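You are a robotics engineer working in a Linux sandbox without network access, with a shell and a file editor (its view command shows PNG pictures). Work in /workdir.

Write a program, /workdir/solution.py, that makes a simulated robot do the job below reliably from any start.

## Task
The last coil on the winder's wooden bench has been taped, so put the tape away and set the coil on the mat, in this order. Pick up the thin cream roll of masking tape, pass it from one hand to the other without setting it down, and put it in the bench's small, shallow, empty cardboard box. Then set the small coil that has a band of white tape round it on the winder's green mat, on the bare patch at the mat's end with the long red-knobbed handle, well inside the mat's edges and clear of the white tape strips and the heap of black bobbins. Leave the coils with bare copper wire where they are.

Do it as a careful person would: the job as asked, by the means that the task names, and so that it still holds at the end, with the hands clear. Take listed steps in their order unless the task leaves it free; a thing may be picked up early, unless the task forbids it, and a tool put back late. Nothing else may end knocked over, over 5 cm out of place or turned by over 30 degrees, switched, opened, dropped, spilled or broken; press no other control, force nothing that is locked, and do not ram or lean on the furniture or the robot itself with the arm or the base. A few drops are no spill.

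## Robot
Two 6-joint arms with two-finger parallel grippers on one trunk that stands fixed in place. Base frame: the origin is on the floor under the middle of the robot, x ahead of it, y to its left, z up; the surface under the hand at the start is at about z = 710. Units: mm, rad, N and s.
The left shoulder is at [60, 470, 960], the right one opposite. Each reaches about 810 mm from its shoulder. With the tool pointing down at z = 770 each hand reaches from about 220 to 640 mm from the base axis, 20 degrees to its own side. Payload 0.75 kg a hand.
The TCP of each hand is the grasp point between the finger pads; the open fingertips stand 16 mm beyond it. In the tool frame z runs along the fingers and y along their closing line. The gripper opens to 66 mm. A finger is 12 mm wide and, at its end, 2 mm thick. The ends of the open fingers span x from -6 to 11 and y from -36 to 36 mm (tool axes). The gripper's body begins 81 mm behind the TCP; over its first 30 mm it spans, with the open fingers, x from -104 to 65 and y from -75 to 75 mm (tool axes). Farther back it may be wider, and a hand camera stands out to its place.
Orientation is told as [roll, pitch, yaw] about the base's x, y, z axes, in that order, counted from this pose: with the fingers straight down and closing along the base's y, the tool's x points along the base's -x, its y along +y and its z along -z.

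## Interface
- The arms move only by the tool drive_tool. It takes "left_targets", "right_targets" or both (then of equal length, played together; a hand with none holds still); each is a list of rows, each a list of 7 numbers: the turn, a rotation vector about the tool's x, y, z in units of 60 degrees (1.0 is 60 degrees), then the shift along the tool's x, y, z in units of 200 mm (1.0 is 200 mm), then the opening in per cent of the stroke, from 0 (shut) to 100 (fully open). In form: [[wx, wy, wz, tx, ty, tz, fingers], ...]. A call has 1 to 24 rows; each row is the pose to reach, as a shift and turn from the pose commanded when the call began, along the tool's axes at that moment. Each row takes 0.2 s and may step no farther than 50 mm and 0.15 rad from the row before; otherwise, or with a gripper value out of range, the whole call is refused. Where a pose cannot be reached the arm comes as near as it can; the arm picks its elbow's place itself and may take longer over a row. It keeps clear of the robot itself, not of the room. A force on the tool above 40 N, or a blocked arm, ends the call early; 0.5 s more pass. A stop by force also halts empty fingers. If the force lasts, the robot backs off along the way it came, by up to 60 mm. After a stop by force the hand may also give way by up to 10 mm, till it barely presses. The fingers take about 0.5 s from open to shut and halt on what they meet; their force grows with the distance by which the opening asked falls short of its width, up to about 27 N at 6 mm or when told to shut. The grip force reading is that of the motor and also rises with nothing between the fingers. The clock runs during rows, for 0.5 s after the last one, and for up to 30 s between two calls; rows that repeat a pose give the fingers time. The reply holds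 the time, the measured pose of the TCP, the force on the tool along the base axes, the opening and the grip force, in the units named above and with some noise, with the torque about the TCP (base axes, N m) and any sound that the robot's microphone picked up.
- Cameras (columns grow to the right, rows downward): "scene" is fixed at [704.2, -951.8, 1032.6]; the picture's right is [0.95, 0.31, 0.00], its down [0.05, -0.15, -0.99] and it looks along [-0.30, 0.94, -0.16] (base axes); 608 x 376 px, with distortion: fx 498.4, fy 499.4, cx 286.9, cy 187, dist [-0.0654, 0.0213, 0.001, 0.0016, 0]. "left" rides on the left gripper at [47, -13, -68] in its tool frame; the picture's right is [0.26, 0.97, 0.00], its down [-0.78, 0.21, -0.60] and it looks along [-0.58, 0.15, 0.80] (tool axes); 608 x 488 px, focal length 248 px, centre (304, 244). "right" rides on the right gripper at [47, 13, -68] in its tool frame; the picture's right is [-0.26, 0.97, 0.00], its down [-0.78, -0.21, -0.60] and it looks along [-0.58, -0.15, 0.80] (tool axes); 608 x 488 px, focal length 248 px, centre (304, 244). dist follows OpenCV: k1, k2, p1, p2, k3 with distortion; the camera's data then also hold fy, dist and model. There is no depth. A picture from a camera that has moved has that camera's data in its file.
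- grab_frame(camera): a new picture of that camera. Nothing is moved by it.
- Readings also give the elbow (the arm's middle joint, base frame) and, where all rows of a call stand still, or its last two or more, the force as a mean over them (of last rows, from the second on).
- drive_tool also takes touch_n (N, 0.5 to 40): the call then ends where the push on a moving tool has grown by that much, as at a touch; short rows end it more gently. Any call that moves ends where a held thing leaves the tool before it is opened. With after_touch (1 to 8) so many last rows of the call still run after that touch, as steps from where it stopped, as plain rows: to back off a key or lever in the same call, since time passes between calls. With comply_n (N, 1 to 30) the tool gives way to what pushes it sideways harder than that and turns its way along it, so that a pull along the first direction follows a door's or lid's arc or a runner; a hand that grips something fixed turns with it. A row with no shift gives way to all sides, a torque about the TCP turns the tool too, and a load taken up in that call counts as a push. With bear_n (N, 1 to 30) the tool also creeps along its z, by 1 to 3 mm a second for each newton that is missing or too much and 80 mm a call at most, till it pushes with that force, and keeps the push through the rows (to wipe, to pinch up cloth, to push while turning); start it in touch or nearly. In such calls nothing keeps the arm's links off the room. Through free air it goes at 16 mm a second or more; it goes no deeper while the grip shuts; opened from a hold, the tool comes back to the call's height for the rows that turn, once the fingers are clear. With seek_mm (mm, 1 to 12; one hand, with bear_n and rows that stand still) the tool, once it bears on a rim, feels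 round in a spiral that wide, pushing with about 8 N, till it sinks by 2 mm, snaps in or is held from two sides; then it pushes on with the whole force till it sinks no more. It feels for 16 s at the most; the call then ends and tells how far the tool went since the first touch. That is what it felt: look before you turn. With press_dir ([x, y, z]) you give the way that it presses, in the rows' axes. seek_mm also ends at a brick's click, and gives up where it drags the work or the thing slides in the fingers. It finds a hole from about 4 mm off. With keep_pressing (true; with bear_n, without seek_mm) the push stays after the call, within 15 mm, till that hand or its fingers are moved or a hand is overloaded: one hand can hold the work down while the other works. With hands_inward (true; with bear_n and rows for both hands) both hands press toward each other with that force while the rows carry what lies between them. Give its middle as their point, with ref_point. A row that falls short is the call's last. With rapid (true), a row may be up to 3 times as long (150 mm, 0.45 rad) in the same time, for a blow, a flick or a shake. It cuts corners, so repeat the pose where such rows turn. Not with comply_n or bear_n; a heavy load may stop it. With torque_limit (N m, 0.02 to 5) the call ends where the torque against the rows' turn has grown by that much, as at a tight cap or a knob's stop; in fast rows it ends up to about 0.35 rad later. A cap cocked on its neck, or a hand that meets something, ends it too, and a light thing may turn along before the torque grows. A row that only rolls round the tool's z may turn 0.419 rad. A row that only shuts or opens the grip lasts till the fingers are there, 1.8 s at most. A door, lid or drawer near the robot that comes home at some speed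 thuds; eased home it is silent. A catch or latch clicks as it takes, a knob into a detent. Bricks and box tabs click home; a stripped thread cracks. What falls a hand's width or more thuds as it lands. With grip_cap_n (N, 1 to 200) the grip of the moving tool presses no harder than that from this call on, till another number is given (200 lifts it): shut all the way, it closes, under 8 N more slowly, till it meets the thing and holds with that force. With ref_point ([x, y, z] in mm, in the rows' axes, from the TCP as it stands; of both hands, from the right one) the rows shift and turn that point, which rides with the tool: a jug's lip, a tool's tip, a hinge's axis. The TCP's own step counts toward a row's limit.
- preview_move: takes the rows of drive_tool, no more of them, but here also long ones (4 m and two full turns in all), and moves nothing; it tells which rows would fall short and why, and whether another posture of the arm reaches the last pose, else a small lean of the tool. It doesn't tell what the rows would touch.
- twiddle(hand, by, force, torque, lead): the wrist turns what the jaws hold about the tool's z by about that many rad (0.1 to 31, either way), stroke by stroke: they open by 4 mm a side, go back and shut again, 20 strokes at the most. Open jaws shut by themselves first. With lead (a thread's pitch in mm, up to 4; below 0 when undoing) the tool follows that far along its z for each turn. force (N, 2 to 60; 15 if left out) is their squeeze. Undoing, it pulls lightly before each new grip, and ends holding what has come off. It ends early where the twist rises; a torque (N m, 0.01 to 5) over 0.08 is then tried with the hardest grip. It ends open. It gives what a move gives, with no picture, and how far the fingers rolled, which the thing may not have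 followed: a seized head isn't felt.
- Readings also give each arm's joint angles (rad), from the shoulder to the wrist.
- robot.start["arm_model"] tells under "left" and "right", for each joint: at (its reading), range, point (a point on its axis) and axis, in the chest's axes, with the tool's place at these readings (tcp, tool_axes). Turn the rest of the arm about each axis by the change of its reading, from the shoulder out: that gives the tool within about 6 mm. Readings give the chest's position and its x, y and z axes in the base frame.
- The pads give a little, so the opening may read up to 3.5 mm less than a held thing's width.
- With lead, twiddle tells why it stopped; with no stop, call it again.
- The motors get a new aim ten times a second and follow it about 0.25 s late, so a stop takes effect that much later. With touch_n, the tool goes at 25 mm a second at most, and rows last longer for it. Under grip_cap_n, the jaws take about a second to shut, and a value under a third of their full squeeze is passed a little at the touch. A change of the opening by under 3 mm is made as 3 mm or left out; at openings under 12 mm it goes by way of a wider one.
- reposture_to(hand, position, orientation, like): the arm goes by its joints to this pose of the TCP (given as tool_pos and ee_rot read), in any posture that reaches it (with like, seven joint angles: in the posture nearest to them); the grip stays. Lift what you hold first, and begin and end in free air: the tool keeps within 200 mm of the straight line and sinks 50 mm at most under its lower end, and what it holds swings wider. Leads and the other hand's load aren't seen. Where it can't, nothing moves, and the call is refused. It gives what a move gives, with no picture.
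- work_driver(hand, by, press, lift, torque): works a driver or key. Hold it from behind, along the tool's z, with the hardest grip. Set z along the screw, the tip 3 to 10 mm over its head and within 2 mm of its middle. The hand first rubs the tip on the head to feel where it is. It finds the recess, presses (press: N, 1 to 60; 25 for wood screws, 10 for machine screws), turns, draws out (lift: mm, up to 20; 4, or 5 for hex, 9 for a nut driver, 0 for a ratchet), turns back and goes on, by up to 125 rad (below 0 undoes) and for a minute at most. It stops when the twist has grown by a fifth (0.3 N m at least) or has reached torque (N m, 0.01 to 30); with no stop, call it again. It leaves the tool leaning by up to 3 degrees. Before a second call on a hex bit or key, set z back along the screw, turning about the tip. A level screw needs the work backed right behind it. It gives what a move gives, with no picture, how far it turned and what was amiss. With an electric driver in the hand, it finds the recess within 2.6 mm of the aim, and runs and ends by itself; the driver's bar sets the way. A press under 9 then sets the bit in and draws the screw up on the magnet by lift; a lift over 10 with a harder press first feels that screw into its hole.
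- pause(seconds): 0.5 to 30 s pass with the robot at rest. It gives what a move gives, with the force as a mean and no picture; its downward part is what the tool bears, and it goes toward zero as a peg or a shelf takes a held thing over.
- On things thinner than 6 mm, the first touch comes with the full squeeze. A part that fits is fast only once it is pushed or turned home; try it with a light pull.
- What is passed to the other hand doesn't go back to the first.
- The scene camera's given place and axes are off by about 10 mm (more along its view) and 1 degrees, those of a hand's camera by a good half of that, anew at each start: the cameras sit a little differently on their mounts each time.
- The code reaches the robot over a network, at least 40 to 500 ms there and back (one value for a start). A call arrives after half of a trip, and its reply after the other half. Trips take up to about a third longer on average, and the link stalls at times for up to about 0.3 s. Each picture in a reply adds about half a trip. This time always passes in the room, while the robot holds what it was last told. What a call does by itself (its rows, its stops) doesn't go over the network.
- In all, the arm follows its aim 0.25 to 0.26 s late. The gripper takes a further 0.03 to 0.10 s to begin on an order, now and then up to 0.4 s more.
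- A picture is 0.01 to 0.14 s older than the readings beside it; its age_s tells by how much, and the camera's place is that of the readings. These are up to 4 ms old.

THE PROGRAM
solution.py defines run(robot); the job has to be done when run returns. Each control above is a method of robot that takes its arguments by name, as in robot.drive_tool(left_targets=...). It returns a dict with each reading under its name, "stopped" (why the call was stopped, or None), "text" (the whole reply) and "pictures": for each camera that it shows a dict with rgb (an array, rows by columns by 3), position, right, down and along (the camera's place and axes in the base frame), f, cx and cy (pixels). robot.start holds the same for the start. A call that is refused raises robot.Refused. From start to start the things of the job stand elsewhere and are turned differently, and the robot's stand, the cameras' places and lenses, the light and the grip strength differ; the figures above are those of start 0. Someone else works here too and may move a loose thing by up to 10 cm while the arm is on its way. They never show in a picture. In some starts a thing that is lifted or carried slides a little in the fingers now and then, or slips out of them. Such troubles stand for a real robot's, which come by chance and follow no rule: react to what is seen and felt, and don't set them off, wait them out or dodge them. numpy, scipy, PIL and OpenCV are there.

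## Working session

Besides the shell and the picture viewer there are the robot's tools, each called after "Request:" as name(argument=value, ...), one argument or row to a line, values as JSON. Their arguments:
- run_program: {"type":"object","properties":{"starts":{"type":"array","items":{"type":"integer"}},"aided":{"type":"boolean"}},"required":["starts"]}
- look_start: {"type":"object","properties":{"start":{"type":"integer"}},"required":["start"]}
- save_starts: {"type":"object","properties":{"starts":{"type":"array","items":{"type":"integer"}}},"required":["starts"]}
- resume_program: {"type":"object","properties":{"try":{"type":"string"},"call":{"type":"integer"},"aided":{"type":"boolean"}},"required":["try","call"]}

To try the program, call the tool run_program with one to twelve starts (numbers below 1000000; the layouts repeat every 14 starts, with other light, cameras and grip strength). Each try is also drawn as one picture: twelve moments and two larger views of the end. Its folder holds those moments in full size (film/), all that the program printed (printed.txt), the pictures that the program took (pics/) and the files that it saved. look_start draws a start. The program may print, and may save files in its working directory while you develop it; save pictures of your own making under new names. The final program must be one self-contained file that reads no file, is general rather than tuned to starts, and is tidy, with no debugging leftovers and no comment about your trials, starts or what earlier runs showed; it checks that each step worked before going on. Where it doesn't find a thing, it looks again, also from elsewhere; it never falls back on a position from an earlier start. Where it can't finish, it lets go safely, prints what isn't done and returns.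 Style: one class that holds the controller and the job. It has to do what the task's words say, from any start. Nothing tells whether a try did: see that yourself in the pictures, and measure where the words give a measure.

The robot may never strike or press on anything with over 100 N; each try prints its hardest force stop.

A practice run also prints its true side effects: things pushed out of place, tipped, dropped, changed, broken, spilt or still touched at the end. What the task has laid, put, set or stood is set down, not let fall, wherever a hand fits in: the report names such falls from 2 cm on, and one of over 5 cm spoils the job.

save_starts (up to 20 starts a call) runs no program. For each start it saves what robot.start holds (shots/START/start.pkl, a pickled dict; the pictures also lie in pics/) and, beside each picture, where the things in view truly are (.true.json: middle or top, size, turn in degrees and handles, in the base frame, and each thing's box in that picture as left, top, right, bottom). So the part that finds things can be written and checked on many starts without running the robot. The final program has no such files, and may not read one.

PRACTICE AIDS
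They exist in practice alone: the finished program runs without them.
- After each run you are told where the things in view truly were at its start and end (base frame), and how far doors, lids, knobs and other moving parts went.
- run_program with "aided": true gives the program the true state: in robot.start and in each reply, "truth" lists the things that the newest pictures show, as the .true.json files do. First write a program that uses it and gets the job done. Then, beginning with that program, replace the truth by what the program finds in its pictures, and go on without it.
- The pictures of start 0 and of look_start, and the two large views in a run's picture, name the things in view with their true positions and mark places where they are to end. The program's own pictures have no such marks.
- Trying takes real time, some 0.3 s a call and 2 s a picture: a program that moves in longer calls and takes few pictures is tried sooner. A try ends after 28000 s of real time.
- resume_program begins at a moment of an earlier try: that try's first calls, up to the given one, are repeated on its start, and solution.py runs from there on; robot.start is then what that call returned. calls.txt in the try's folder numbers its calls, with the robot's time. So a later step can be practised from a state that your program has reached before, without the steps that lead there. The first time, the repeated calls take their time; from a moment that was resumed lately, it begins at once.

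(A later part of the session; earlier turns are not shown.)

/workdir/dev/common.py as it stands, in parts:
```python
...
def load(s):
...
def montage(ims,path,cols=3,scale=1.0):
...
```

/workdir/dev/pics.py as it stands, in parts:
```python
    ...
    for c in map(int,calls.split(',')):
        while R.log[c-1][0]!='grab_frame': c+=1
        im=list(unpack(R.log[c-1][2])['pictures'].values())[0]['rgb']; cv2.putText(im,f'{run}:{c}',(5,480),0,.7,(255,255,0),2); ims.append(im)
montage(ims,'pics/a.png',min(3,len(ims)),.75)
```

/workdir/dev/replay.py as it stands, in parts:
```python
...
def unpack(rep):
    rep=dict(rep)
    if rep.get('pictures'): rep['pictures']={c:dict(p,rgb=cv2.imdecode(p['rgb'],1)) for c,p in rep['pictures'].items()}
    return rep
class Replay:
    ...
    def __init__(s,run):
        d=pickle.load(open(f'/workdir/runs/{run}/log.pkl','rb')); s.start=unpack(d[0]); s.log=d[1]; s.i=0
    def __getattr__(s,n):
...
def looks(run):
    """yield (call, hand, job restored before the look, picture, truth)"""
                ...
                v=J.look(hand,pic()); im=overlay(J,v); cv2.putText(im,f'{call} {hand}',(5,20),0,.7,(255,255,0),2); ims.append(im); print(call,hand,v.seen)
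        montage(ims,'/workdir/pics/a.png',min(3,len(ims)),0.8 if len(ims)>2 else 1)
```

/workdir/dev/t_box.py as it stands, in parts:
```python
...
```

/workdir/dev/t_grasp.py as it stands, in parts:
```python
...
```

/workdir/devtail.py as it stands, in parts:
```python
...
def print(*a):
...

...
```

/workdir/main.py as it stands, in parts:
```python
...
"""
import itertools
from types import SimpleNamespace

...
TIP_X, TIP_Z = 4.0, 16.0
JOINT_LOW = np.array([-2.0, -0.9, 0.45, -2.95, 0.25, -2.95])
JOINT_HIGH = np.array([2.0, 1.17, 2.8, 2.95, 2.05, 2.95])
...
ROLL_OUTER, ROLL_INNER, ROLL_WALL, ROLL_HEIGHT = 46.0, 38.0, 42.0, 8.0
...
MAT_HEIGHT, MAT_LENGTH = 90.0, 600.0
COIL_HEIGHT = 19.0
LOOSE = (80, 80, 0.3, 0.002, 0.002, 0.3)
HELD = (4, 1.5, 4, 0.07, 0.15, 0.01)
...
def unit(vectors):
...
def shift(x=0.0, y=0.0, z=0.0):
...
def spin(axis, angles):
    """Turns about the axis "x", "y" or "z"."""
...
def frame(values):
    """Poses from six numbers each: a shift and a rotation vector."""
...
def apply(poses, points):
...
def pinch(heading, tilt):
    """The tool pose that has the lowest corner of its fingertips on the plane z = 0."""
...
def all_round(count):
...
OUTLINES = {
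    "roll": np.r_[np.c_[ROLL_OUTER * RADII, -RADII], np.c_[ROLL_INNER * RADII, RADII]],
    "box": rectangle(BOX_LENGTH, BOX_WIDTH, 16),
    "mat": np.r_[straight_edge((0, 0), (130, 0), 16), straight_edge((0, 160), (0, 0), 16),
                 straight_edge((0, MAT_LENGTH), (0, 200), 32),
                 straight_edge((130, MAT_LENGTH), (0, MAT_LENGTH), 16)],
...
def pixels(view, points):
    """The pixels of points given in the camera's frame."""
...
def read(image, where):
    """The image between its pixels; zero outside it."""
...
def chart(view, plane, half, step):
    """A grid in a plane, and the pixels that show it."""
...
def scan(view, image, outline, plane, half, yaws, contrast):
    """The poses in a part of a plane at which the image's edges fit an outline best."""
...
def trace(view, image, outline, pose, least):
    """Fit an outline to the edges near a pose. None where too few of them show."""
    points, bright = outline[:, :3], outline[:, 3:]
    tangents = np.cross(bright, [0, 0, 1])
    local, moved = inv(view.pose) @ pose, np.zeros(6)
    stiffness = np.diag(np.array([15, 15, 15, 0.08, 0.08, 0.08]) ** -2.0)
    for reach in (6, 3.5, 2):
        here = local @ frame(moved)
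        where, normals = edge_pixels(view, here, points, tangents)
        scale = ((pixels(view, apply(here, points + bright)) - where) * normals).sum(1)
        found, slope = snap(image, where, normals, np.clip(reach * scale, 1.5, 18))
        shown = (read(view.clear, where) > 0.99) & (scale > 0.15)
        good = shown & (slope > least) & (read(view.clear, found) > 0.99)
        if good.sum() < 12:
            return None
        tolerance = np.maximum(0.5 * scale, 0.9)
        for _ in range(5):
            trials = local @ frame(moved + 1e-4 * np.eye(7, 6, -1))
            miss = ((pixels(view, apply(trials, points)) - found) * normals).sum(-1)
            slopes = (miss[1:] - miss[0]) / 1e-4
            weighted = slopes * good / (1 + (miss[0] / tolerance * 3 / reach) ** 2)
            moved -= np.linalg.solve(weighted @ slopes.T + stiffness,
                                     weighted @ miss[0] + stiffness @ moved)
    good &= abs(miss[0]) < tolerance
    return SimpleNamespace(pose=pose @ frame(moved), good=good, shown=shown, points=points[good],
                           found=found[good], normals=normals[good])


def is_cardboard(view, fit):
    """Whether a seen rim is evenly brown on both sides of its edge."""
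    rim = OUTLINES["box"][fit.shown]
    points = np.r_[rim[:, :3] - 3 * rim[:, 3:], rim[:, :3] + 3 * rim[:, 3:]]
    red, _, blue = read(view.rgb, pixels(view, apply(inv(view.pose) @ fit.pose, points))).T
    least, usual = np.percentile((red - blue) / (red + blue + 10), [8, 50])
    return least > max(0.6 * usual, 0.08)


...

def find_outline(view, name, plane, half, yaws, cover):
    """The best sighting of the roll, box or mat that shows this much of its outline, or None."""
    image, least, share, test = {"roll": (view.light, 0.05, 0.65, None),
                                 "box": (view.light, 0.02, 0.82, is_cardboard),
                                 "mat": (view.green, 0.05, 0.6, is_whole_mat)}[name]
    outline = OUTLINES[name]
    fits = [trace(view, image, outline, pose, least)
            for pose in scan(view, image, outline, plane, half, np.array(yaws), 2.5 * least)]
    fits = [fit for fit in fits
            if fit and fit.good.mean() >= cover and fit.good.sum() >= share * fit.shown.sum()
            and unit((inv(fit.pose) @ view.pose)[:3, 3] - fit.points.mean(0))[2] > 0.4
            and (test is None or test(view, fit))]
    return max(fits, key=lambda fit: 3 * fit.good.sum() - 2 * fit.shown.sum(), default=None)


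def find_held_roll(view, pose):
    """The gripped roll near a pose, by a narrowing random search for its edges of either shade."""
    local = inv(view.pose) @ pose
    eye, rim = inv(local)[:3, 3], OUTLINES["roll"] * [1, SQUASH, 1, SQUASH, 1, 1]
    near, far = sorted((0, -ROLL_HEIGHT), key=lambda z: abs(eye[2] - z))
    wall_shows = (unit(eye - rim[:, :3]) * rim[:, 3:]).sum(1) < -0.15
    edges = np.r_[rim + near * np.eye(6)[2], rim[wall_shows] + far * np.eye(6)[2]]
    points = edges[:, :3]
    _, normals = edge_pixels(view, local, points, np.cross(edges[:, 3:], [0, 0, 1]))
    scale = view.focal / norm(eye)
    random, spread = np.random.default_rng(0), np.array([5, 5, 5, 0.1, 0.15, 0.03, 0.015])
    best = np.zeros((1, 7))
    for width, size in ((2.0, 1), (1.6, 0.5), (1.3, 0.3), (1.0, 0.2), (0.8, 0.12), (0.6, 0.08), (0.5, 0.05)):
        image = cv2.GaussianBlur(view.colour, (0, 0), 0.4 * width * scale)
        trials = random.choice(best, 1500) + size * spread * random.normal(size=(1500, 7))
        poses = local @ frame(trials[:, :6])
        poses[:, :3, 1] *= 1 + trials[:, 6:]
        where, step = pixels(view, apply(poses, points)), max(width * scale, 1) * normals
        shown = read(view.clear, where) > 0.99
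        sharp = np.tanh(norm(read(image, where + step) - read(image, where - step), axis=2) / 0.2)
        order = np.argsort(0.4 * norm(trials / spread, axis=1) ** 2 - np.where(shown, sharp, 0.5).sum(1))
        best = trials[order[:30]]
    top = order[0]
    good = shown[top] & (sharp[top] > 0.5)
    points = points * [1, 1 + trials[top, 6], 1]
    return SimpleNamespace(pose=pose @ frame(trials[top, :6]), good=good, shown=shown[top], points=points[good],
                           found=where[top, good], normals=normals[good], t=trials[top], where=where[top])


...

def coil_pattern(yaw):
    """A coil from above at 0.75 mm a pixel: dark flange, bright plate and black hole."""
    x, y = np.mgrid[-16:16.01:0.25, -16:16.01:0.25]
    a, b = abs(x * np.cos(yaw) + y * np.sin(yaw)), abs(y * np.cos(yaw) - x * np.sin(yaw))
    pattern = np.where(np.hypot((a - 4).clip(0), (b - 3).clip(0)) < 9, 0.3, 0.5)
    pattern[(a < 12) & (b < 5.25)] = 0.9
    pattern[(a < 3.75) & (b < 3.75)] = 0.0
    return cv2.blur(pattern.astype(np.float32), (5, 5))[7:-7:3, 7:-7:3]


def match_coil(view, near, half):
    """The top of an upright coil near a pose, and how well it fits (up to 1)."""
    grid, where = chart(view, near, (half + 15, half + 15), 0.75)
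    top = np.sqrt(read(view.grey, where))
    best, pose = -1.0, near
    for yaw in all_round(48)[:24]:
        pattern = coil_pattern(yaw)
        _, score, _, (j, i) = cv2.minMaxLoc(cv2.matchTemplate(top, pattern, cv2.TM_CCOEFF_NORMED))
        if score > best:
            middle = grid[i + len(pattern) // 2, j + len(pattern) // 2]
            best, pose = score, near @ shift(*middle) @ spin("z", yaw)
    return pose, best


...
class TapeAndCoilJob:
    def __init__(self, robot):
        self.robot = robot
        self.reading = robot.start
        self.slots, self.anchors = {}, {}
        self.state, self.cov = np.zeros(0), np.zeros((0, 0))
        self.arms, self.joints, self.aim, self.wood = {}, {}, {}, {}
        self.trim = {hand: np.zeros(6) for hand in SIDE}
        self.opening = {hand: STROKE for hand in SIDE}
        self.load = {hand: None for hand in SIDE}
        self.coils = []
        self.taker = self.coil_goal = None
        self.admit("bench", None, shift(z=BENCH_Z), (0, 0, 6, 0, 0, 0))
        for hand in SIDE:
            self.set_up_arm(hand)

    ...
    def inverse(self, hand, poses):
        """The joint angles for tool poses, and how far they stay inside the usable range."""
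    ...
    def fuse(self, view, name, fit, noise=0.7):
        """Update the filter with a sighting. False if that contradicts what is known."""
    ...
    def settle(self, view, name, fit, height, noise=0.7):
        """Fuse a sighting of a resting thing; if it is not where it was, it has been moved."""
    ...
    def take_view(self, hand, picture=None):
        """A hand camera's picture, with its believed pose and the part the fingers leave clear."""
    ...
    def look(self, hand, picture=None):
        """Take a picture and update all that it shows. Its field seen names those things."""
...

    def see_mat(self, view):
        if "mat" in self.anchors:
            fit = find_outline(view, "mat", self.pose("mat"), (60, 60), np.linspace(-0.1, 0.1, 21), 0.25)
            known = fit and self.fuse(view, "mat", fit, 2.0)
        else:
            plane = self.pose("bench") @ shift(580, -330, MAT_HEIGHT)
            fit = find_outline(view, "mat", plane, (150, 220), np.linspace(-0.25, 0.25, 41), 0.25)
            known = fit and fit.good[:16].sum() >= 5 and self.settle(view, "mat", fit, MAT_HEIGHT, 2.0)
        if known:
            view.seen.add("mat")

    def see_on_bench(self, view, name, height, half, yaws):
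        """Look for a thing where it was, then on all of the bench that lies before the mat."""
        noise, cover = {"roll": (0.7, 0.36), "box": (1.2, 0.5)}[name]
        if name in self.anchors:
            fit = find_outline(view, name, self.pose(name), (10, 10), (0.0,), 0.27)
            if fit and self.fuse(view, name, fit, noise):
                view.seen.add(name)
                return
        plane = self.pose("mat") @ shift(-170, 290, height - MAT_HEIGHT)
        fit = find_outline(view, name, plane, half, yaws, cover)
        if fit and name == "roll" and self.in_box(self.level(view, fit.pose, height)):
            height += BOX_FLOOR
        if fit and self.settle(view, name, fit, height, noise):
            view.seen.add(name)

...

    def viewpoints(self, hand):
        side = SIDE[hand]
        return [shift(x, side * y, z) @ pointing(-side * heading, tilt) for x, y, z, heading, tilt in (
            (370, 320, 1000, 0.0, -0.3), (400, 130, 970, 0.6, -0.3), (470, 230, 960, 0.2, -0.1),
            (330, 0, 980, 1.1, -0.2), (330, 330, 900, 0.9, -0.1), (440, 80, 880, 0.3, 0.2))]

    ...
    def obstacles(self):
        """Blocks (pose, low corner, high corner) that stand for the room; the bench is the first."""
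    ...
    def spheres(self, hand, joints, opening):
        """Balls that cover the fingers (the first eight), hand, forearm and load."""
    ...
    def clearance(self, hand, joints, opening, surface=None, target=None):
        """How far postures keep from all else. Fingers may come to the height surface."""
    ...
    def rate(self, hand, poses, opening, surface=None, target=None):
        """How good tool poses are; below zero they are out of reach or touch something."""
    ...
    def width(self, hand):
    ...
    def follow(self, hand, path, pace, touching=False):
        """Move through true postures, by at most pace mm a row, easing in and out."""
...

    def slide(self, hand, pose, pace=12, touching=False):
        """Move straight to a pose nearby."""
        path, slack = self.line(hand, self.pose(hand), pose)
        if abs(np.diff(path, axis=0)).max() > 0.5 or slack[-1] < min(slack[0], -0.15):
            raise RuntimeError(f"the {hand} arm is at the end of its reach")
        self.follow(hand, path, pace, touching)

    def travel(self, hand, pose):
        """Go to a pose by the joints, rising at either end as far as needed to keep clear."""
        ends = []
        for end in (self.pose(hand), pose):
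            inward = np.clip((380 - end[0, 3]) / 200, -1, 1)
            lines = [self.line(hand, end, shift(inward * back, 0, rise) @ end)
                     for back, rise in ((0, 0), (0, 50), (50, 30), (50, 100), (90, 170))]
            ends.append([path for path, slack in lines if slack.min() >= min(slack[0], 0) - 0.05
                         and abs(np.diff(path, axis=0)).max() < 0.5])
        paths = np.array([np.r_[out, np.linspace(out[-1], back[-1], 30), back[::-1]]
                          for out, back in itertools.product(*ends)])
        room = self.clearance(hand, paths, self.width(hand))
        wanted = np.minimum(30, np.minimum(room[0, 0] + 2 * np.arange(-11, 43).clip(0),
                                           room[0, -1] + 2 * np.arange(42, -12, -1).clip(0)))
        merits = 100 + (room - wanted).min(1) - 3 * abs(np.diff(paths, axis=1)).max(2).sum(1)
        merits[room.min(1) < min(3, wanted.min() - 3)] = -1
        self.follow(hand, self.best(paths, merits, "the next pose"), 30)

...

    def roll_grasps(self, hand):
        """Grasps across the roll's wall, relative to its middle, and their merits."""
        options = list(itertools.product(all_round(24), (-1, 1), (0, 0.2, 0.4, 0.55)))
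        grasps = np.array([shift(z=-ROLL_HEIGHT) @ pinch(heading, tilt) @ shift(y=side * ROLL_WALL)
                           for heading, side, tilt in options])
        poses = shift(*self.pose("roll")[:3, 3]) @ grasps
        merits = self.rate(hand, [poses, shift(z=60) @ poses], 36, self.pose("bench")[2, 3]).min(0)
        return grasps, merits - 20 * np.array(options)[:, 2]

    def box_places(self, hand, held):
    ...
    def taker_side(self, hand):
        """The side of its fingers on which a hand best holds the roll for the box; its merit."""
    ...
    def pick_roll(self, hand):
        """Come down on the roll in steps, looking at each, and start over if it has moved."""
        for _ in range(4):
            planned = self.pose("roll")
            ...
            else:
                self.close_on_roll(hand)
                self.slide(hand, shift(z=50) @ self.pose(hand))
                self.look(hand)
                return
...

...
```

View /workdir/start0/pics/000_scene.png

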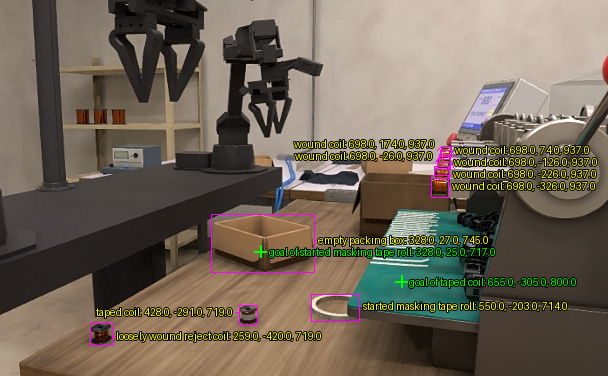

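View /workdir/start0/pics/000_right.png

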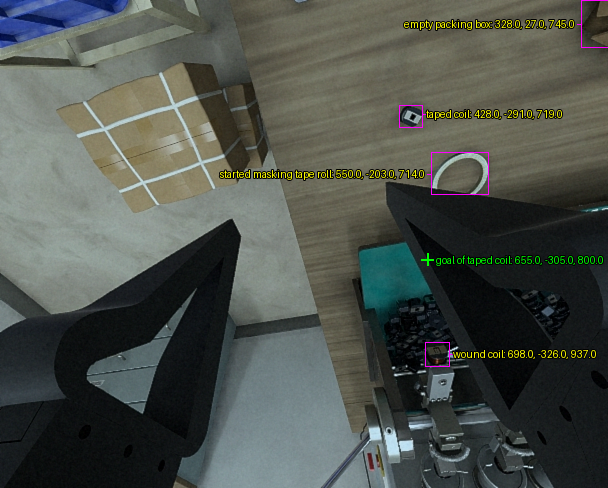

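```bash
cd /workdir && cat runs/011_start4/trace.txt | cut -c1-220 | head -50; python dev/t_box.py 011_start6 box 46; python dev/t_grasp.py runs/010_* runs/011_*
```

```text
[0 t=0]   look right ['mat', 'roll'] roll[1.5 0.9 0.2] mat[-6.9  0.4  0.2] z710.2  c[ 390.3 -211. ]0.80/None/0
[0 t=0]   look left ['box', 'roll'] roll[6.3 7.9 3.9] box[8.2 9.4 4. ] mat[-4.1  7.   4. ] z714.0  c[ 398.8 -204.4]0.83/0.0/3
[2 t=2] SURVEY
[3 t=7]   move left [ 371.2  320.5 1001.9] miss [1.2 0.5 1.9] F [2.0, -1.5, -0.5] w 66.0  
[4 t=9]   move right [ 371.7 -320.5  999. ] miss [ 1.7 -0.5 -1. ] F [8.1, 3.4, 1.5] w 66.0  
[5 t=9]   look right ['box', 'mat'] roll[1.6 5.9 3.6] box[3.3 4.4 3.6] mat[-3.4  4.2  3.6] z713.6  c[ 267.8 -314.8]0.55/None/0
[6 t=15]   move right [ 398.5 -129.7  969.9] miss [-1.5  0.3 -0.1] F [-4.1, -3.3, -4.1] w 66.0  
[7 t=15]   look right ['box', 'mat', 'roll'] roll[-0.9  1.2  2.6] box[0.5 1.7 2.7] mat[-3.7  0.6  2.6] z712.6  c[ 391.  -212.3]0.80/None/0
[8 t=20]   move right [ 370.1 -320.2 1000.3] miss [ 0.1 -0.2  0.3] F [0.7, 0.7, -1.8] w 66.0  
[9 t=20]   look left ['mat'] roll[-0.8  1.3  2.8] box[0.7 1.8 2.9] mat[-3.6  0.8  2.8] z712.8  c[323.4  66.7]0.34/None/0
[10 t=25]   move left [399.  130.1 971.9] miss [-1.   0.1  1.9] F [6.7, -5.1, 2.1] w 66.0  
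[11 t=25]   look left ['box', 'mat', 'roll'] roll[ 0.8 -1.8  3.2] box[2.3 0.5 3.3] mat[-3.5 -2.1  3.3] z713.3  c[555.9 367.3]0.24/None/0
[12 t=30]   move left [370.2 320.6 999. ] miss [ 0.2  0.6 -1. ] F [2.6, 0.9, -2.9] w 66.0  
[12 t=30] PICK_ROLL right
[13 t=36]   move right [523.8 -83.8 797.3] miss [-3.4 -0.8 -4.2] F [-8.3, -6.2, -4.4] w 66.0  
[14 t=36]   look right ['roll'] roll[ 0.7 -2.3  2.5] box[2.1 0.3 2.6] mat[-3.6 -2.8  2.5] z712.5 
[15 t=38]   grip right 36 -> 36.0 0.1 F [7.0, 6.7, -2.6]
[16 t=41]   move right [528.5 -84.7 764.9] miss [ 1.4 -1.1 -0.8] F [-3.5, -3.6, -3.5] w 36.0  
[17 t=41]   look right ['roll'] roll[ 0.5 -2.5  2.5] box[2.  0.2 2.6] mat[-3.8 -3.   2.5] z712.5 
[18 t=44]   move right [526.3 -82.1 746.3] miss [-0.6  1.6 -0.4] F [4.4, 6.1, -3.9] w 36.0  
[19 t=44]   look right ['roll'] roll[ 0.3 -2.7  2.1] box[1.8 0.2 2.2] mat[-4.1 -3.2  2.2] z712.2 
[20 t=46]   move right [528.5 -84.9 730.9] miss [ 1.7 -1.   0.5] F [12.5, 10.7, -4.1] w 36.0 T 
[21 t=48]   grip right 0 -> 6.6 21.9 F [10.1, 9.6, 0.0]
[22 t=51]   move right [527.9 -82.9 784.2] miss [-0.1  1.5  3.5] F [-0.4, 0.7, -0.8] w 6.6  
[23 t=51]   look right ['roll'] roll[ 0.1 -6.8  2.7]tilt2 box[1.8 0.2 2.2] mat[-4.1 -3.2  2.2] z712.2 held [ 2.1 37.4  8.2] n [-22.4  -0.9]
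[23 t=51] PASS_ROLL right left
Trouble: there is no free way to the next pose
[23 t=51] RECOVER
[23 t=51] PASS_ROLL right left
Trouble: there is no free way to the next pose
[23 t=51] RECOVER
[23 t=51] PASS_ROLL right left
Trouble: there is no free way to the next pose
[23 t=51] RECOVER
[23 t=51] PASS_ROLL right left
Trouble: there is no free way to the next pose
Not done: the tape is not put away and the coil is not on the mat (there is no free way to the next pose).
Traceback (most recent call last):
  File "solution.py", line 1212, in run
    J.run()
    ~~~~~^^
  File "solution.py", line 1115, in run
    self.park(hand)
    ~~~~~~~~~^^^^^^
  File "solution.py", line 784, in park
    self.travel(hand, rest)
    ~~~~~~~~~~~^^^^^^^^^^^^
  File "solution.py", line 779, in travel
    self.follow(hand, self.best(paths, merits, "the next pose"), 30)
                      ~~~~~~~~~^^^^^^^^^^^^^^^^^^^^^^^^^^^^^^^^
46 left 31 44 [327.58  77.17 780.55] [0.01 0.02] 89.0 True
46 left 34 46 [326.58  73.97 776.05] [-0.01 -0.09] 88.0 True
46 left 30 45 [327.57  77.1  780.84] [0.01 0.02] 89.0 True
46 left 32 44 [327.57  77.32 780.52] [0.01 0.02] 89.0 True
_start0 [ -47.  -203.1] right [0.5 1.  0.2] m70 room[22.  38.7] slack0.27 take 58 left [5.5 1.  0.6] m-230 room[ 7.3 34.5] slack-1.10 take 66
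_start1 [ -40.9 -149.6] right [ 0.  -1.   0.2] m67 room[19.9 25.8] slack0.20 take 29 left [5.8 1.  0.6] m-199 room[29.9 42.7] slack-0.82 take 65
_start2 [ -66.3 -104.4] right [1.3 1.  0.2] m67 room[27.3 56.7] slack0.17 take -226 left [5.8 1.  0.6] m-179 room[25.9 36.9] slack-0.49 take 67
_start3 [-44.5 -30.6] right [1.  1.  0.4] m64 room[21.  42.6] slack0.19 take 47 left [6.  1.  0.6] m54 room[23.3 18.7] slack0.09 take 66
start11 [-136.6 -223.9] right [0.5 1.  0. ] m74 room[27.  43.5] slack0.46 take 65 left [5.  1.  0.6] m-226 room[-2.4 30. ] slack-0.87 take 66
start12 [-144.1 -148.1] right [0.8 1.  0. ] m74 room[27. 87.] slack0.37 take 40 left [5.5 1.  0.6] m-158 room[23.3 83.3] slack-0.13 take 67
start13 [-85.4  44.8] right [ 0.8 -1.   0.6] m58 room[21.2 27. ] slack0.13 take 65 left [ 3.9 -1.   0. ] m70 room[24.  46.7] slack0.18 take 64
start17 [-45.4 -29.1] right [ 0.  -1.   0.4] m63 room[25.7 34.9] slack0.18 take 46 left [6.  1.  0.6] m54 room[21.6 19.6] slack0.10 take 66
_start4 [-29.2 -38.7] right [ 0.3 -1.   0.4] m47 room[6.2 4.2] slack0.18 take 66 left [6.  1.  0.6] m41 room[16.6  5.3] slack0.02 take 66
_start5 [-195.2  -87.6] right [ 0.8 -1.   0. ] m74 room[27.  76.2] slack0.36 take -208 left [5.5 1.  0.4] m63 room[25.1 59.1] slack0.16 take 67
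_start6 [-116.4 -216.9] right [0.8 1.  0. ] m74 room[27. 87.] slack0.45 take 54 left [5.5 1.  0.6] m-192 room[27.6 57.1] slack-0.71 take 66
_start7 [-46.1 -86.4] right [0.8 1.  0.2] m68 room[24.3 38.9] slack0.17 take 67 left [5.8 1.  0.6] m-169 room[11.6  4.5] slack-0.14 take 67
_start8 [-164.4 -224.5] right [0.8 1.  0. ] m74 room[27. 87.] slack0.37 take 38 left [5.5 1.  0.6] m-185 room[27.4 83.5] slack-0.59 take 66
_start9 [-67.8 -95.5] right [2.6 1.  0. ] m71 room[24.  46.7] slack0.24 take 66 left [5.8 1.  0.6] m-157 room[23.3 26.5] slack-0.10 take 59
```

```bash
cd /workdir && cat > dev/t_last.py <<'E'
import sys; sys.path[:0]=['dev','.']
from replay import *
ims=[]
for run in sys.argv[1:]:
    run=run.split('/')[-1]
    start,log,snaps=pickle.load(open(f'/workdir/runs/{run}/log.pkl','rb'))
    looked={s[0] for s in snaps}
    cs=[i+1 for i,l in enumerate(log) if l[0]=='grab_frame' and i+1 not in looked]
    if not cs: continue
    c=cs[0]
    im=list(unpack(log[c-1][2])['pictures'].values())[0]['rgb']; cv2.putText(im,f'{run}:{c}',(5,480),0,.9,(255,255,0),2); ims.append(im); print(run,c)
montage(ims,'pics/a.png',4,.6)
E
python dev/t_last.py runs/010_* runs/011_*
```

```text
010_start0 75
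010_start1 74
010_start2 76
011_start11 75
011_start12 74
011_start13 76
011_start17 77
011_start5 71
011_start6 79
011_start7 75
011_start8 76
011_start9 82
```

View /workdir/pics/a.png

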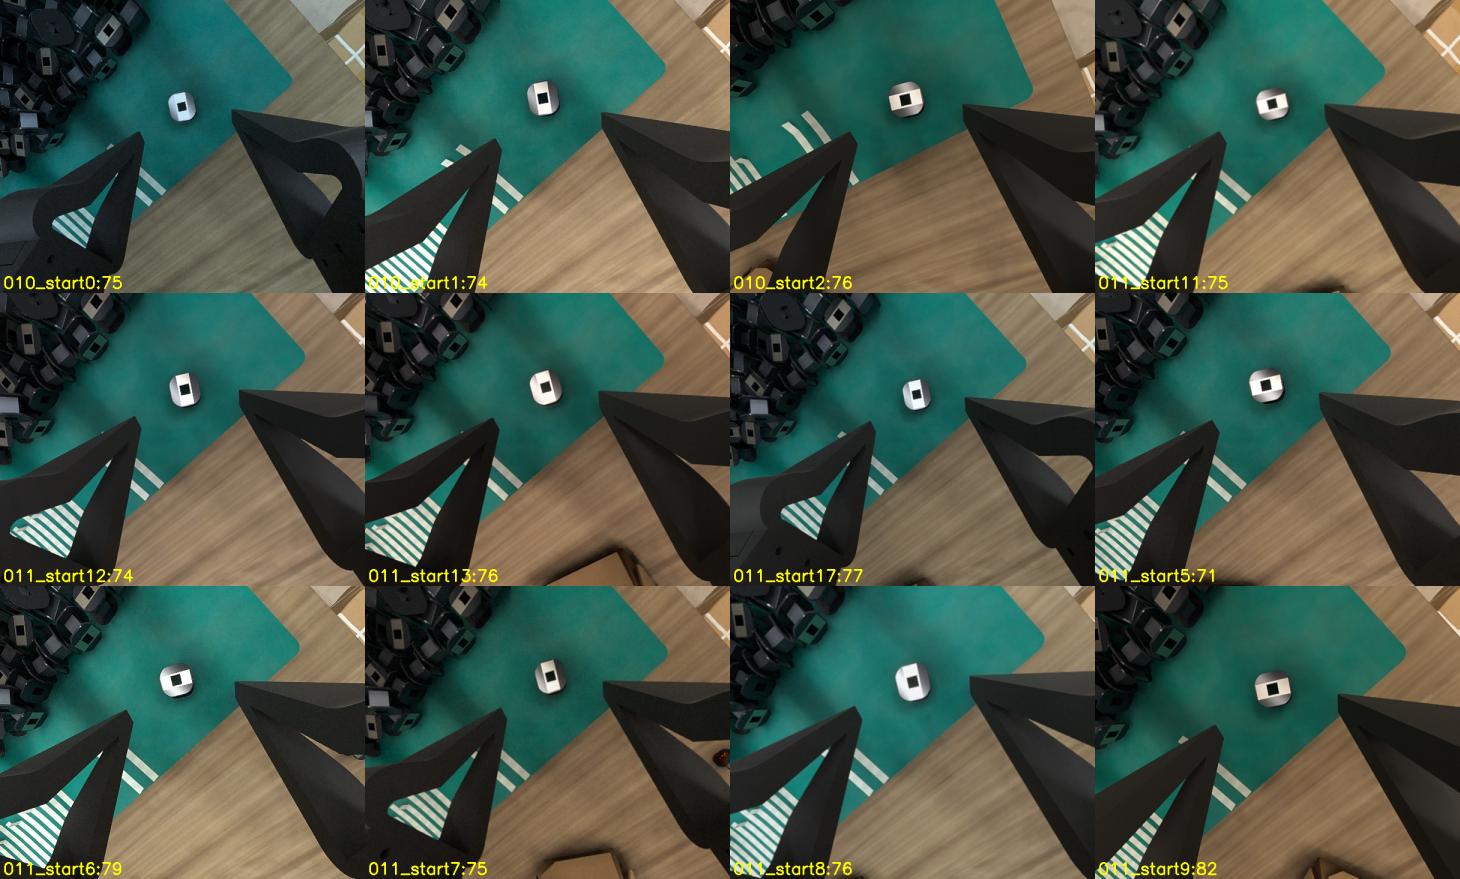

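```bash
cd /workdir && cat > dev/t_g4.py <<'E'
import sys,glob,re,itertools; sys.path[:0]=['dev','.']
from replay import *
import main as M
from numpy.linalg import inv,norm
np.set_printoptions(precision=2)
J=[J for call,hand,J,pic,truth in looks(sys.argv[1]) if call>=10][0]
J.joints['left']=J.inverse('left',J.viewpoints('left')[0])[0]
print(J.pose('box')[:3,3],J.pose('roll')[:3,3],J.pose('mat')[:3,3])
opts=list(itertools.product(M.all_round(48), (-1, 1), (-.3,0, 0.2,.3, 0.4, 0.55,.7),(-.15,0,.15)))
h='right'
G=np.array([M.shift(z=-8)@M.pinch(a,t)@M.shift(y=s*42,z=16)@M.spin('x',r)@M.shift(z=-16) for a,s,t,r in opts]); P=M.shift(*J.pose('roll')[:3,3])@G
m=J.rate(h,[P,M.shift(z=60)@P],36,J.pose('bench')[2,3])
for k in np.argsort(-m[0])[:16]:
    o=[]
    for z in (0,60):
        q,sl=J.inverse(h,M.shift(z=z)@P[k]); c,r=J.spheres(h,q,36); best=(999,)
        for b,(pose,low,high) in enumerate(J.obstacles()):
            if b==0: continue
            l=M.apply(inv(pose),c); d=norm(np.maximum(np.array(low)-l,l-np.array(high)).clip(0),axis=-1)-r
            best=min(best,(round(d.min(),1),b,int(d.argmin())))
        o.append(best)
    print(np.array(opts[k]),m[:,k],round(float(sl),2),[tuple(map(float,x)) for x in o])
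E
python dev/t_g4.py 011_start4; python dev/replay.py 011_start6 46
```

```text
[318.66 -28.18 782.9 ] [517.19 -38.75 720.77] [ 546.37 -299.21  802.84]
[2.36 1.   0.   0.15] [58.22 71.6 ] 0.25 [(12.1, 19.0, 7.0), (26.0, 4.0, 2.0)]
[ 0.13 -1.    0.4  -0.15] [57.96 61.64] 0.35 [(7.3, 19.0, 15.0), (10.9, 4.0, 1.0)]
[ 0.13 -1.    0.3  -0.15] [57.35 59.76] 0.3 [(7.0, 4.0, 3.0), (8.7, 4.0, 2.0)]
[ 0.26 -1.    0.4   0.  ] [55.4 54.8] 0.3 [(6.2, 19.0, 15.0), (4.2, 4.0, 0.0)]
[ 0.   -1.    0.2  -0.15] [55.16 65.28] 0.26 [(7.1, 19.0, 15.0), (14.4, 4.0, 2.0)]
[2.49 1.   0.   0.15] [55.12 71.32] 0.25 [(9.4, 4.0, 15.0), (24.1, 4.0, 2.0)]
[ 0.39 -1.    0.55  0.  ] [  55.12 -151.22] 0.26 [(7.0, 4.0, 3.0), (-1.7, 4.0, 0.0)]
[ 0.26 -1.    0.55 -0.15] [54.22 52.71] 0.16 [(12.6, 4.0, 3.0), (4.5, 4.0, 1.0)]
[ 0.26 -1.    0.4  -0.15] [  54.11 -146.82] 0.34 [(2.9, 4.0, 3.0), (1.9, 4.0, 1.0)]
[ 5.37 -1.    0.   -0.15] [53.87 69.5 ] 0.25 [(7.9, 4.0, 14.0), (20.1, 19.0, 1.0)]
[ 0.52 -1.    0.55  0.15] [  53.5  -156.07] 0.32 [(3.8, 4.0, 3.0), (-6.3, 4.0, 1.0)]
[2.23 1.   0.2  0.15] [52.92 71.25] 0.26 [(6.9, 4.0, 8.0), (22.4, 4.0, 2.0)]
[ 0.26 -1.    0.55  0.  ] [52.64 54.71] 0.32 [(3.0, 19.0, 15.0), (4.8, 4.0, 0.0)]
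[2.09 1.   0.2  0.15] [51.87 65.52] 0.27 [(4.7, 19.0, 7.0), (16.0, 19.0, 5.0)]
[ 0.39 -1.    0.55  0.15] [  51.   -151.84] 0.31 [(2.2, 19.0, 15.0), (-1.7, 4.0, 0.0)]
[2.09 1.   0.3  0.15] [50.53 66.74] 0.28 [(3.5, 4.0, 8.0), (17.6, 19.0, 5.0)]
46 left {'roll'}
```

View /workdir/pics/a.png

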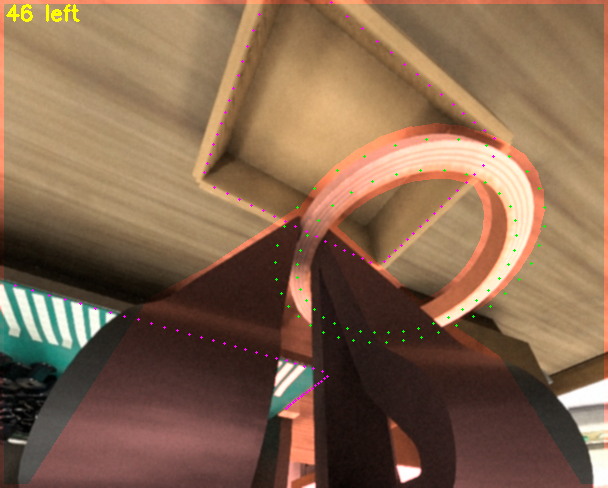

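```bash
cd /workdir && cp main.py dev/main_011.py && cat > dev/ed.py <<'E'
def edit(*pairs, path='/workdir/main.py'):
    s=open(path).read()
    for a,b in pairs:
        assert s.count(a)==1,(s.count(a),a)
        s=s.replace(a,b)
    open(path,'w').write(s)
def replace_def(name,new,path='/workdir/main.py'):
    import ast
    s=open(path).read(); L=s.split('\n')
    n=[x for x in ast.walk(ast.parse(s)) if isinstance(x,ast.FunctionDef) and x.name==name and x.col_offset==len(new)-len(new.lstrip(' '))]
    assert len(n)==1,(name,len(n)); n=n[0]
    first=min([n.lineno]+[d.lineno for d in n.decorator_list])
    L[first-1:n.end_lineno]=new.rstrip('\n').split('\n'); open(path,'w').write('\n'.join(L))
E
python - <<'E'
import sys; sys.path[:0]=['dev']
from ed import *
edit(
("JOINT_LOW = np.array([-2.0, -0.9, 0.45,","JOINT_LOW = np.array([-2.0, -0.9, 0.7,"),
(", normals=normals[good], t=trials[top], where=where[top])",", normals=normals[good])"),
('''(370, 320, 1000, 0.0, -0.3), (400, 130, 970, 0.6, -0.3), (470, 230, 960, 0.2, -0.1),
            (330, 0, 980, 1.1, -0.2),''','''(370, 320, 1000, 0.0, -0.3), (380, 150, 970, 0.6, -0.28), (460, 230, 960, 0.2, -0.1),
            (310, 50, 960, 1.0, -0.15),'''),
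)
replace_def('is_cardboard','''def is_box(view, fit):
    """Whether a seen rim has a corner, and is evenly brown on both sides of its edge."""
    rim = OUTLINES["box"][fit.shown]
    points = np.r_[rim[:, :3] - 3 * rim[:, 3:], rim[:, :3] + 3 * rim[:, 3:]]
    red, _, blue = read(view.rgb, pixels(view, apply(inv(view.pose) @ fit.pose, points))).T
    least, usual = np.percentile((red - blue) / (red + blue + 10), [8, 50])
    sides = fit.good.reshape(2, 2, -1).sum(2)
    return sides.max(0).min() >= 6 and least > max(0.6 * usual, 0.08)
''')
replace_def('find_outline','''def find_outline(view, name, plane, half, yaws, expected=False):
    """The best sighting of the roll, box or mat, or None. Less will do where it is expected."""
    image, least, cover, share, test = {"roll": (view.light, 0.05, 0.36, 0.65, None),
                                        "box": (view.light, 0.02, 0.5, 0.82, is_box),
                                        "mat": (view.green, 0.05, 0.25, 0.6, is_whole_mat)}[name]
    if expected:
        cover, share = 0.27, 0.65
    outline = OUTLINES[name]
    fits = [trace(view, image, outline, pose, least)
            for pose in scan(view, image, outline, plane, half, np.array(yaws), 2.5 * least)]
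    fits = [fit for fit in fits
            if fit and fit.good.mean() >= cover and fit.good.sum() >= share * fit.shown.sum()
            and unit((inv(fit.pose) @ view.pose)[:3, 3] - fit.points.mean(0))[2] > 0.4
            and (test is None or test(view, fit))]
    return max(fits, key=lambda fit: 3 * fit.good.sum() - 2 * fit.shown.sum(), default=None)
''')
edit(
('''        noise, cover = {"roll": (0.7, 0.36), "box": (1.2, 0.5)}[name]
''','''        noise = {"roll": 0.7, "box": 1.2}[name]
'''),
('(10, 10), (0.0,), 0.27)','(10, 10), (0.0,), expected=True)'),
('find_outline(view, name, plane, half, yaws, cover)\n','find_outline(view, name, plane, half, yaws)\n'),
)
replace_def('coil_pattern','''@functools.lru_cache(maxsize=None)
def coil_pattern(yaw, flange):
    """A coil from above at 0.75 mm a pixel: a flange of this shade, bright plate and black hole."""
    x, y = np.mgrid[-16:16.01:0.25, -16:16.01:0.25]
    a, b = abs(x * np.cos(yaw) + y * np.sin(yaw)), abs(y * np.cos(yaw) - x * np.sin(yaw))
    pattern = np.where(np.hypot((a - 4).clip(0), (b - 3).clip(0)) < 9, flange, 0.5)
    pattern[(a < 12) & (b < 5.25)] = 0.9
    pattern[(a < 3.75) & (b < 3.75)] = 0.0
    return cv2.blur(pattern.astype(np.float32), (5, 5))[7:-7:3, 7:-7:3]
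''')
edit(
("import itertools\n","import functools\nimport itertools\n"),
('''    for yaw in all_round(48)[:24]:
        pattern = coil_pattern(yaw)
''','''    for yaw, flange in itertools.product(all_round(48)[:24], (0.3, 0.8)):
        pattern = coil_pattern(yaw, flange)
'''))
replace_def('line','''    def leg(self, hand, pose, back, rise, late):
        """The postures on a short way up and toward the bench's middle; None if out of reach."""
        inward = np.clip((380 - pose[0, 3]) / 150, -1, 1)
        steps = np.array([shift(inward * back * part, 0, rise * part ** late) for part in np.linspace(0, 1, 12)])
        path, slack = self.inverse(hand, steps @ pose)
        smooth = abs(np.diff(path, axis=0)).max() < 0.5
        return path if smooth and slack.min() >= min(slack[0], 0) - 0.05 else None
''')
replace_def('slide','''    def slide(self, hand, pose, pace=12, touching=False):
        """Move straight to a pose nearby."""
        step = inv(self.pose(hand)) @ pose
        values = np.r_[step[:3, 3], Rotation.from_matrix(step[:3, :3]).as_rotvec()]
        path, slack = self.inverse(hand, self.pose(hand) @ frame(np.linspace(0, 1, 12)[:, None] * values))
        if abs(np.diff(path, axis=0)).max() > 0.5 or slack[-1] < min(slack[0], -0.15):
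            raise RuntimeError(f"the {hand} arm is at the end of its reach")
        self.follow(hand, path, pace, touching)
''')
replace_def('travel','''    def travel(self, hand, pose):
        """Go to a pose by the joints, rising at either end as far as needed to keep clear."""
        shapes = ((0, 0, 1), (0, 50, 1), (50, 30, 1), (50, 100, 1), (90, 170, 1), (60, 120, 3), (0, 130, 1))
        legs = [[self.leg(hand, end, *shape) for shape in shapes] for end in (self.pose(hand), pose)]
        paths = np.array([np.r_[out, np.linspace(out[-1], back[-1], 30), back[::-1]]
                          for out, back in itertools.product(*legs) if out is not None and back is not None])
        room = self.clearance(hand, paths, self.width(hand))
        wanted = np.minimum(30, np.minimum(room[0, 0] + 2 * np.arange(-11, 43).clip(0),
                                           room[0, -1] + 2 * np.arange(42, -12, -1).clip(0)))
        merits = 100 + (room - wanted).min(1) - 3 * abs(np.diff(paths, axis=1)).max(2).sum(1)
        merits[room.min(1) < min(3, wanted.min() - 3)] = -1
        self.follow(hand, self.best(paths, merits, "the next pose"), 30)
''')
replace_def('roll_grasps','''    def roll_grasps(self, hand):
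        """Grasps across the roll's wall, relative to its middle, and their merits."""
        options = np.array(list(itertools.product(all_round(48), (-1, 1), (0, 0.2, 0.4, 0.55), (0, 0.15))))
        grasps = np.array([spin("z", heading) @ shift(0, side * ROLL_WALL, -ROLL_HEIGHT)
                           @ spin("x", -side * lean) @ pinch(0, tilt) for heading, side, tilt, lean in options])
        poses = shift(*self.pose("roll")[:3, 3]) @ grasps
        merits = self.rate(hand, [poses, shift(z=70) @ poses], 36, self.pose("bench")[2, 3]).min(0)
        return grasps, merits - options[:, 2:] @ [20, 45]
''')
edit(('''                self.slide(hand, shift(z=50) @ self.pose(hand))
                self.look(hand)''','''                self.slide(hand, shift(z=30) @ self.pose(hand))
                self.look(hand)'''))
E
cat > dev/t_grasp.py <<'E'
import sys,glob,re,itertools; sys.path[:0]=['dev','.']
from replay import *
import main as M
np.set_printoptions(precision=2)
for run in sys.argv[1:]:
    J=[J for call,hand,J,pic,truth in looks(run.split('/')[-1]) if call>=10][0]
    J.joints['left']=J.inverse('left',J.viewpoints('left')[0])[0]
    opts=list(itertools.product(M.all_round(48), (-1, 1), (0, 0.2, 0.4, 0.55),(0,.15)))
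    o=[]
    for h in ('right','left'):
        g,m=J.roll_grasps(h); k=m.argmax(); P=M.shift(*J.pose('roll')[:3,3])@g[k]; q,sl=J.inverse(h,np.array([P,M.shift(z=60)@P]))
        o.append(f"{h} {np.array(opts[k])} m{m[k]:.0f} room{J.clearance(h,q,36,J.pose('bench')[2,3]).round()} slack{sl[0]:.2f} take {J.taker_side(h)[1]:.0f}" if m[k]>0 else f"{h} take {J.taker_side(h)[1]:.0f}")
    print(run[-7:],(J.pose('roll')[:2,3]-[J.pose('mat')[0,3],0]).round(),*o)
print(J.inverse('left',np.array(J.viewpoints('left'))))
E
python dev/t_grasp.py runs/010_* runs/011_start{4,7,13}
```

```text
_start0 [ -47. -203.] right [0.52 1.   0.2  0.  ] m70 room[22. 39.] slack0.27 take 58 left take 66
_start1 [ -41. -150.] right [ 0.  -1.   0.2  0. ] m67 room[20. 26.] slack0.20 take 29 left take 65
_start2 [ -66. -104.] right [1.31 1.   0.2  0.  ] m67 room[27. 57.] slack0.17 take -241 left take 67
_start3 [-44. -31.] right [1.18 1.   0.4  0.  ] m65 room[22. 42.] slack0.20 take 47 left [6.02 1.   0.55 0.  ] m54 room[23. 19.] slack0.09 take 66
_start4 [-29. -39.] right [2.36 1.   0.   0.15] m51 room[12. 26.] slack0.14 take 66 left [6.02 1.   0.55 0.  ] m41 room[17.  5.] slack0.02 take 66
_start7 [-46. -86.] right [0.92 1.   0.2  0.  ] m69 room[22. 39.] slack0.19 take 67 left take 67
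start13 [-85.  45.] right [ 0.79 -1.    0.55  0.  ] m58 room[21. 27.] slack0.13 take 65 left [ 3.93 -1.    0.    0.  ] m70 room[24. 47.] slack0.18 take 64
(array([[-0.39,  0.15,  1.61, -0.11,  1.66, -0.38],
       [-0.77,  0.55,  1.09, -0.05,  1.77, -0.17],
       [-0.53,  0.47,  1.24, -0.03,  1.52, -0.32],
       [-1.03,  0.6 ,  1.02, -0.  ,  1.67, -0.03],
       [-0.5 ,  0.03,  2.1 ,  0.04,  1.1 ,  0.38],
       [-0.84,  0.63,  1.25,  0.11,  1.09, -0.58]]), array([0.39, 0.28, 0.53, 0.32, 0.7 , 0.54]))
```

```bash
cd /workdir && python - <<'E'
import sys; sys.path[:0]=['dev']
from ed import *
edit(
('''        self.coils = []
        self.taker = self.coil_goal = None
''','''        self.coils, self.bare = [], False
        self.taker = self.coil_goal = None
'''),
('''COIL_HEIGHT = 19.0
''','''MAT_END = (80, 130)  # Half the size of the mat's part in which the bare patch is sought.
COIL_HEIGHT = 19.0
'''))
replace_def('see_mat','''    def see_mat(self, view):
        """Find the mat's edges, and note where its end by the handle is bare."""
        if "mat" in self.anchors:
            fit = find_outline(view, "mat", self.pose("mat"), (60, 60), np.linspace(-0.1, 0.1, 21))
            known = fit and self.fuse(view, "mat", fit, 2.0)
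        else:
            plane = self.pose("bench") @ shift(580, -330, MAT_HEIGHT)
            fit = find_outline(view, "mat", plane, (150, 220), np.linspace(-0.25, 0.25, 41))
            known = fit and fit.good[:16].sum() >= 5 and self.settle(view, "mat", fit, MAT_HEIGHT, 2.0)
        if known:
            view.seen.add("mat")
            _, where = chart(view, self.pose("mat") @ shift(*MAT_END), MAT_END, 2)
            self.bare = np.where(read(view.clear, where) > 0.99, read(view.green, where) > 0.2, self.bare)
''')
edit(('''    def viewpoints(self, hand):
''','''    def bare_spot(self):
        """The middle of the bare patch in the mat's frame, and the green's reach around it."""
        room = 2 * cv2.distanceTransform(np.pad(self.bare, 1).astype(np.uint8), cv2.DIST_L2, 5)[1:-1, 1:-1]
        return 2 * np.argwhere(room > room.max() - 8).mean(0), room.max()

    def viewpoints(self, hand):
'''))
E
cat > dev/t_bare.py <<'E'
import sys; sys.path[:0]=['dev','.']
from replay import *
import main as M
np.set_printoptions(precision=0)
ims=[]
for run in sys.argv[1:]:
    bare=False; o=[]
    for call,hand,J,pic,truth in looks(run.split('/')[-1]):
        if J.load['right']=='coil': break
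        if hand=='left' or 'roll' in J.load.values(): continue
        J.bare=bare; v=J.take_view(hand,pic()); J.see_mat(v); bare=J.bare
        if 'mat' in v.seen: o.append(f'{call}:{J.bare_spot()[0]}{J.bare_spot()[1]:.0f}')
    print(run,*o); ims.append(np.pad(bare.astype(np.uint8)*255,2,constant_values=128))
montage(ims,'pics/a.png',5,2)
E
python dev/t_bare.py runs/010_* runs/011_*
```

```text
runs/010_start0 0:[100.  44.]48 5:[72. 89.]74 7:[72. 88.]74
runs/010_start1 0:[76. 87.]76 5:[73. 86.]74 7:[73. 86.]74
runs/010_start2 0:[70. 67.]69 5:[71. 67.]69 7:[69. 84.]72
runs/010_start3 0:[78. 90.]78 5:[75. 90.]76 7:[75. 88.]76
runs/011_start11 0:[98. 53.]16 6:[75. 62.]64 8:[75. 62.]64
runs/011_start12 0:[74. 64.]66 6:[75. 78.]74 8:[75. 78.]74
runs/011_start13 0:[80. 55.]58 5:[84. 56.]58 7:[84. 56.]58
runs/011_start17 0:[78. 89.]79 5:[76. 88.]77 7:[76. 86.]77
runs/011_start4 0:[103.  35.]38 5:[99. 35.]38 7:[ 93. 111.]42
runs/011_start5 0:[74. 87.]74 5:[74. 87.]74 7:[74. 87.]74
runs/011_start6 0:[82. 59.]62 6:[70. 85.]72 8:[70. 86.]72
runs/011_start7 0:[93. 50.]54 5:[85. 54.]56 7:[85. 54.]56
runs/011_start8 0:[81. 75.]76 6:[76. 89.]76 8:[76. 89.]76
runs/011_start9 0:[75. 66.]68 6:[73. 77.]72 8:[73. 77.]72
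```

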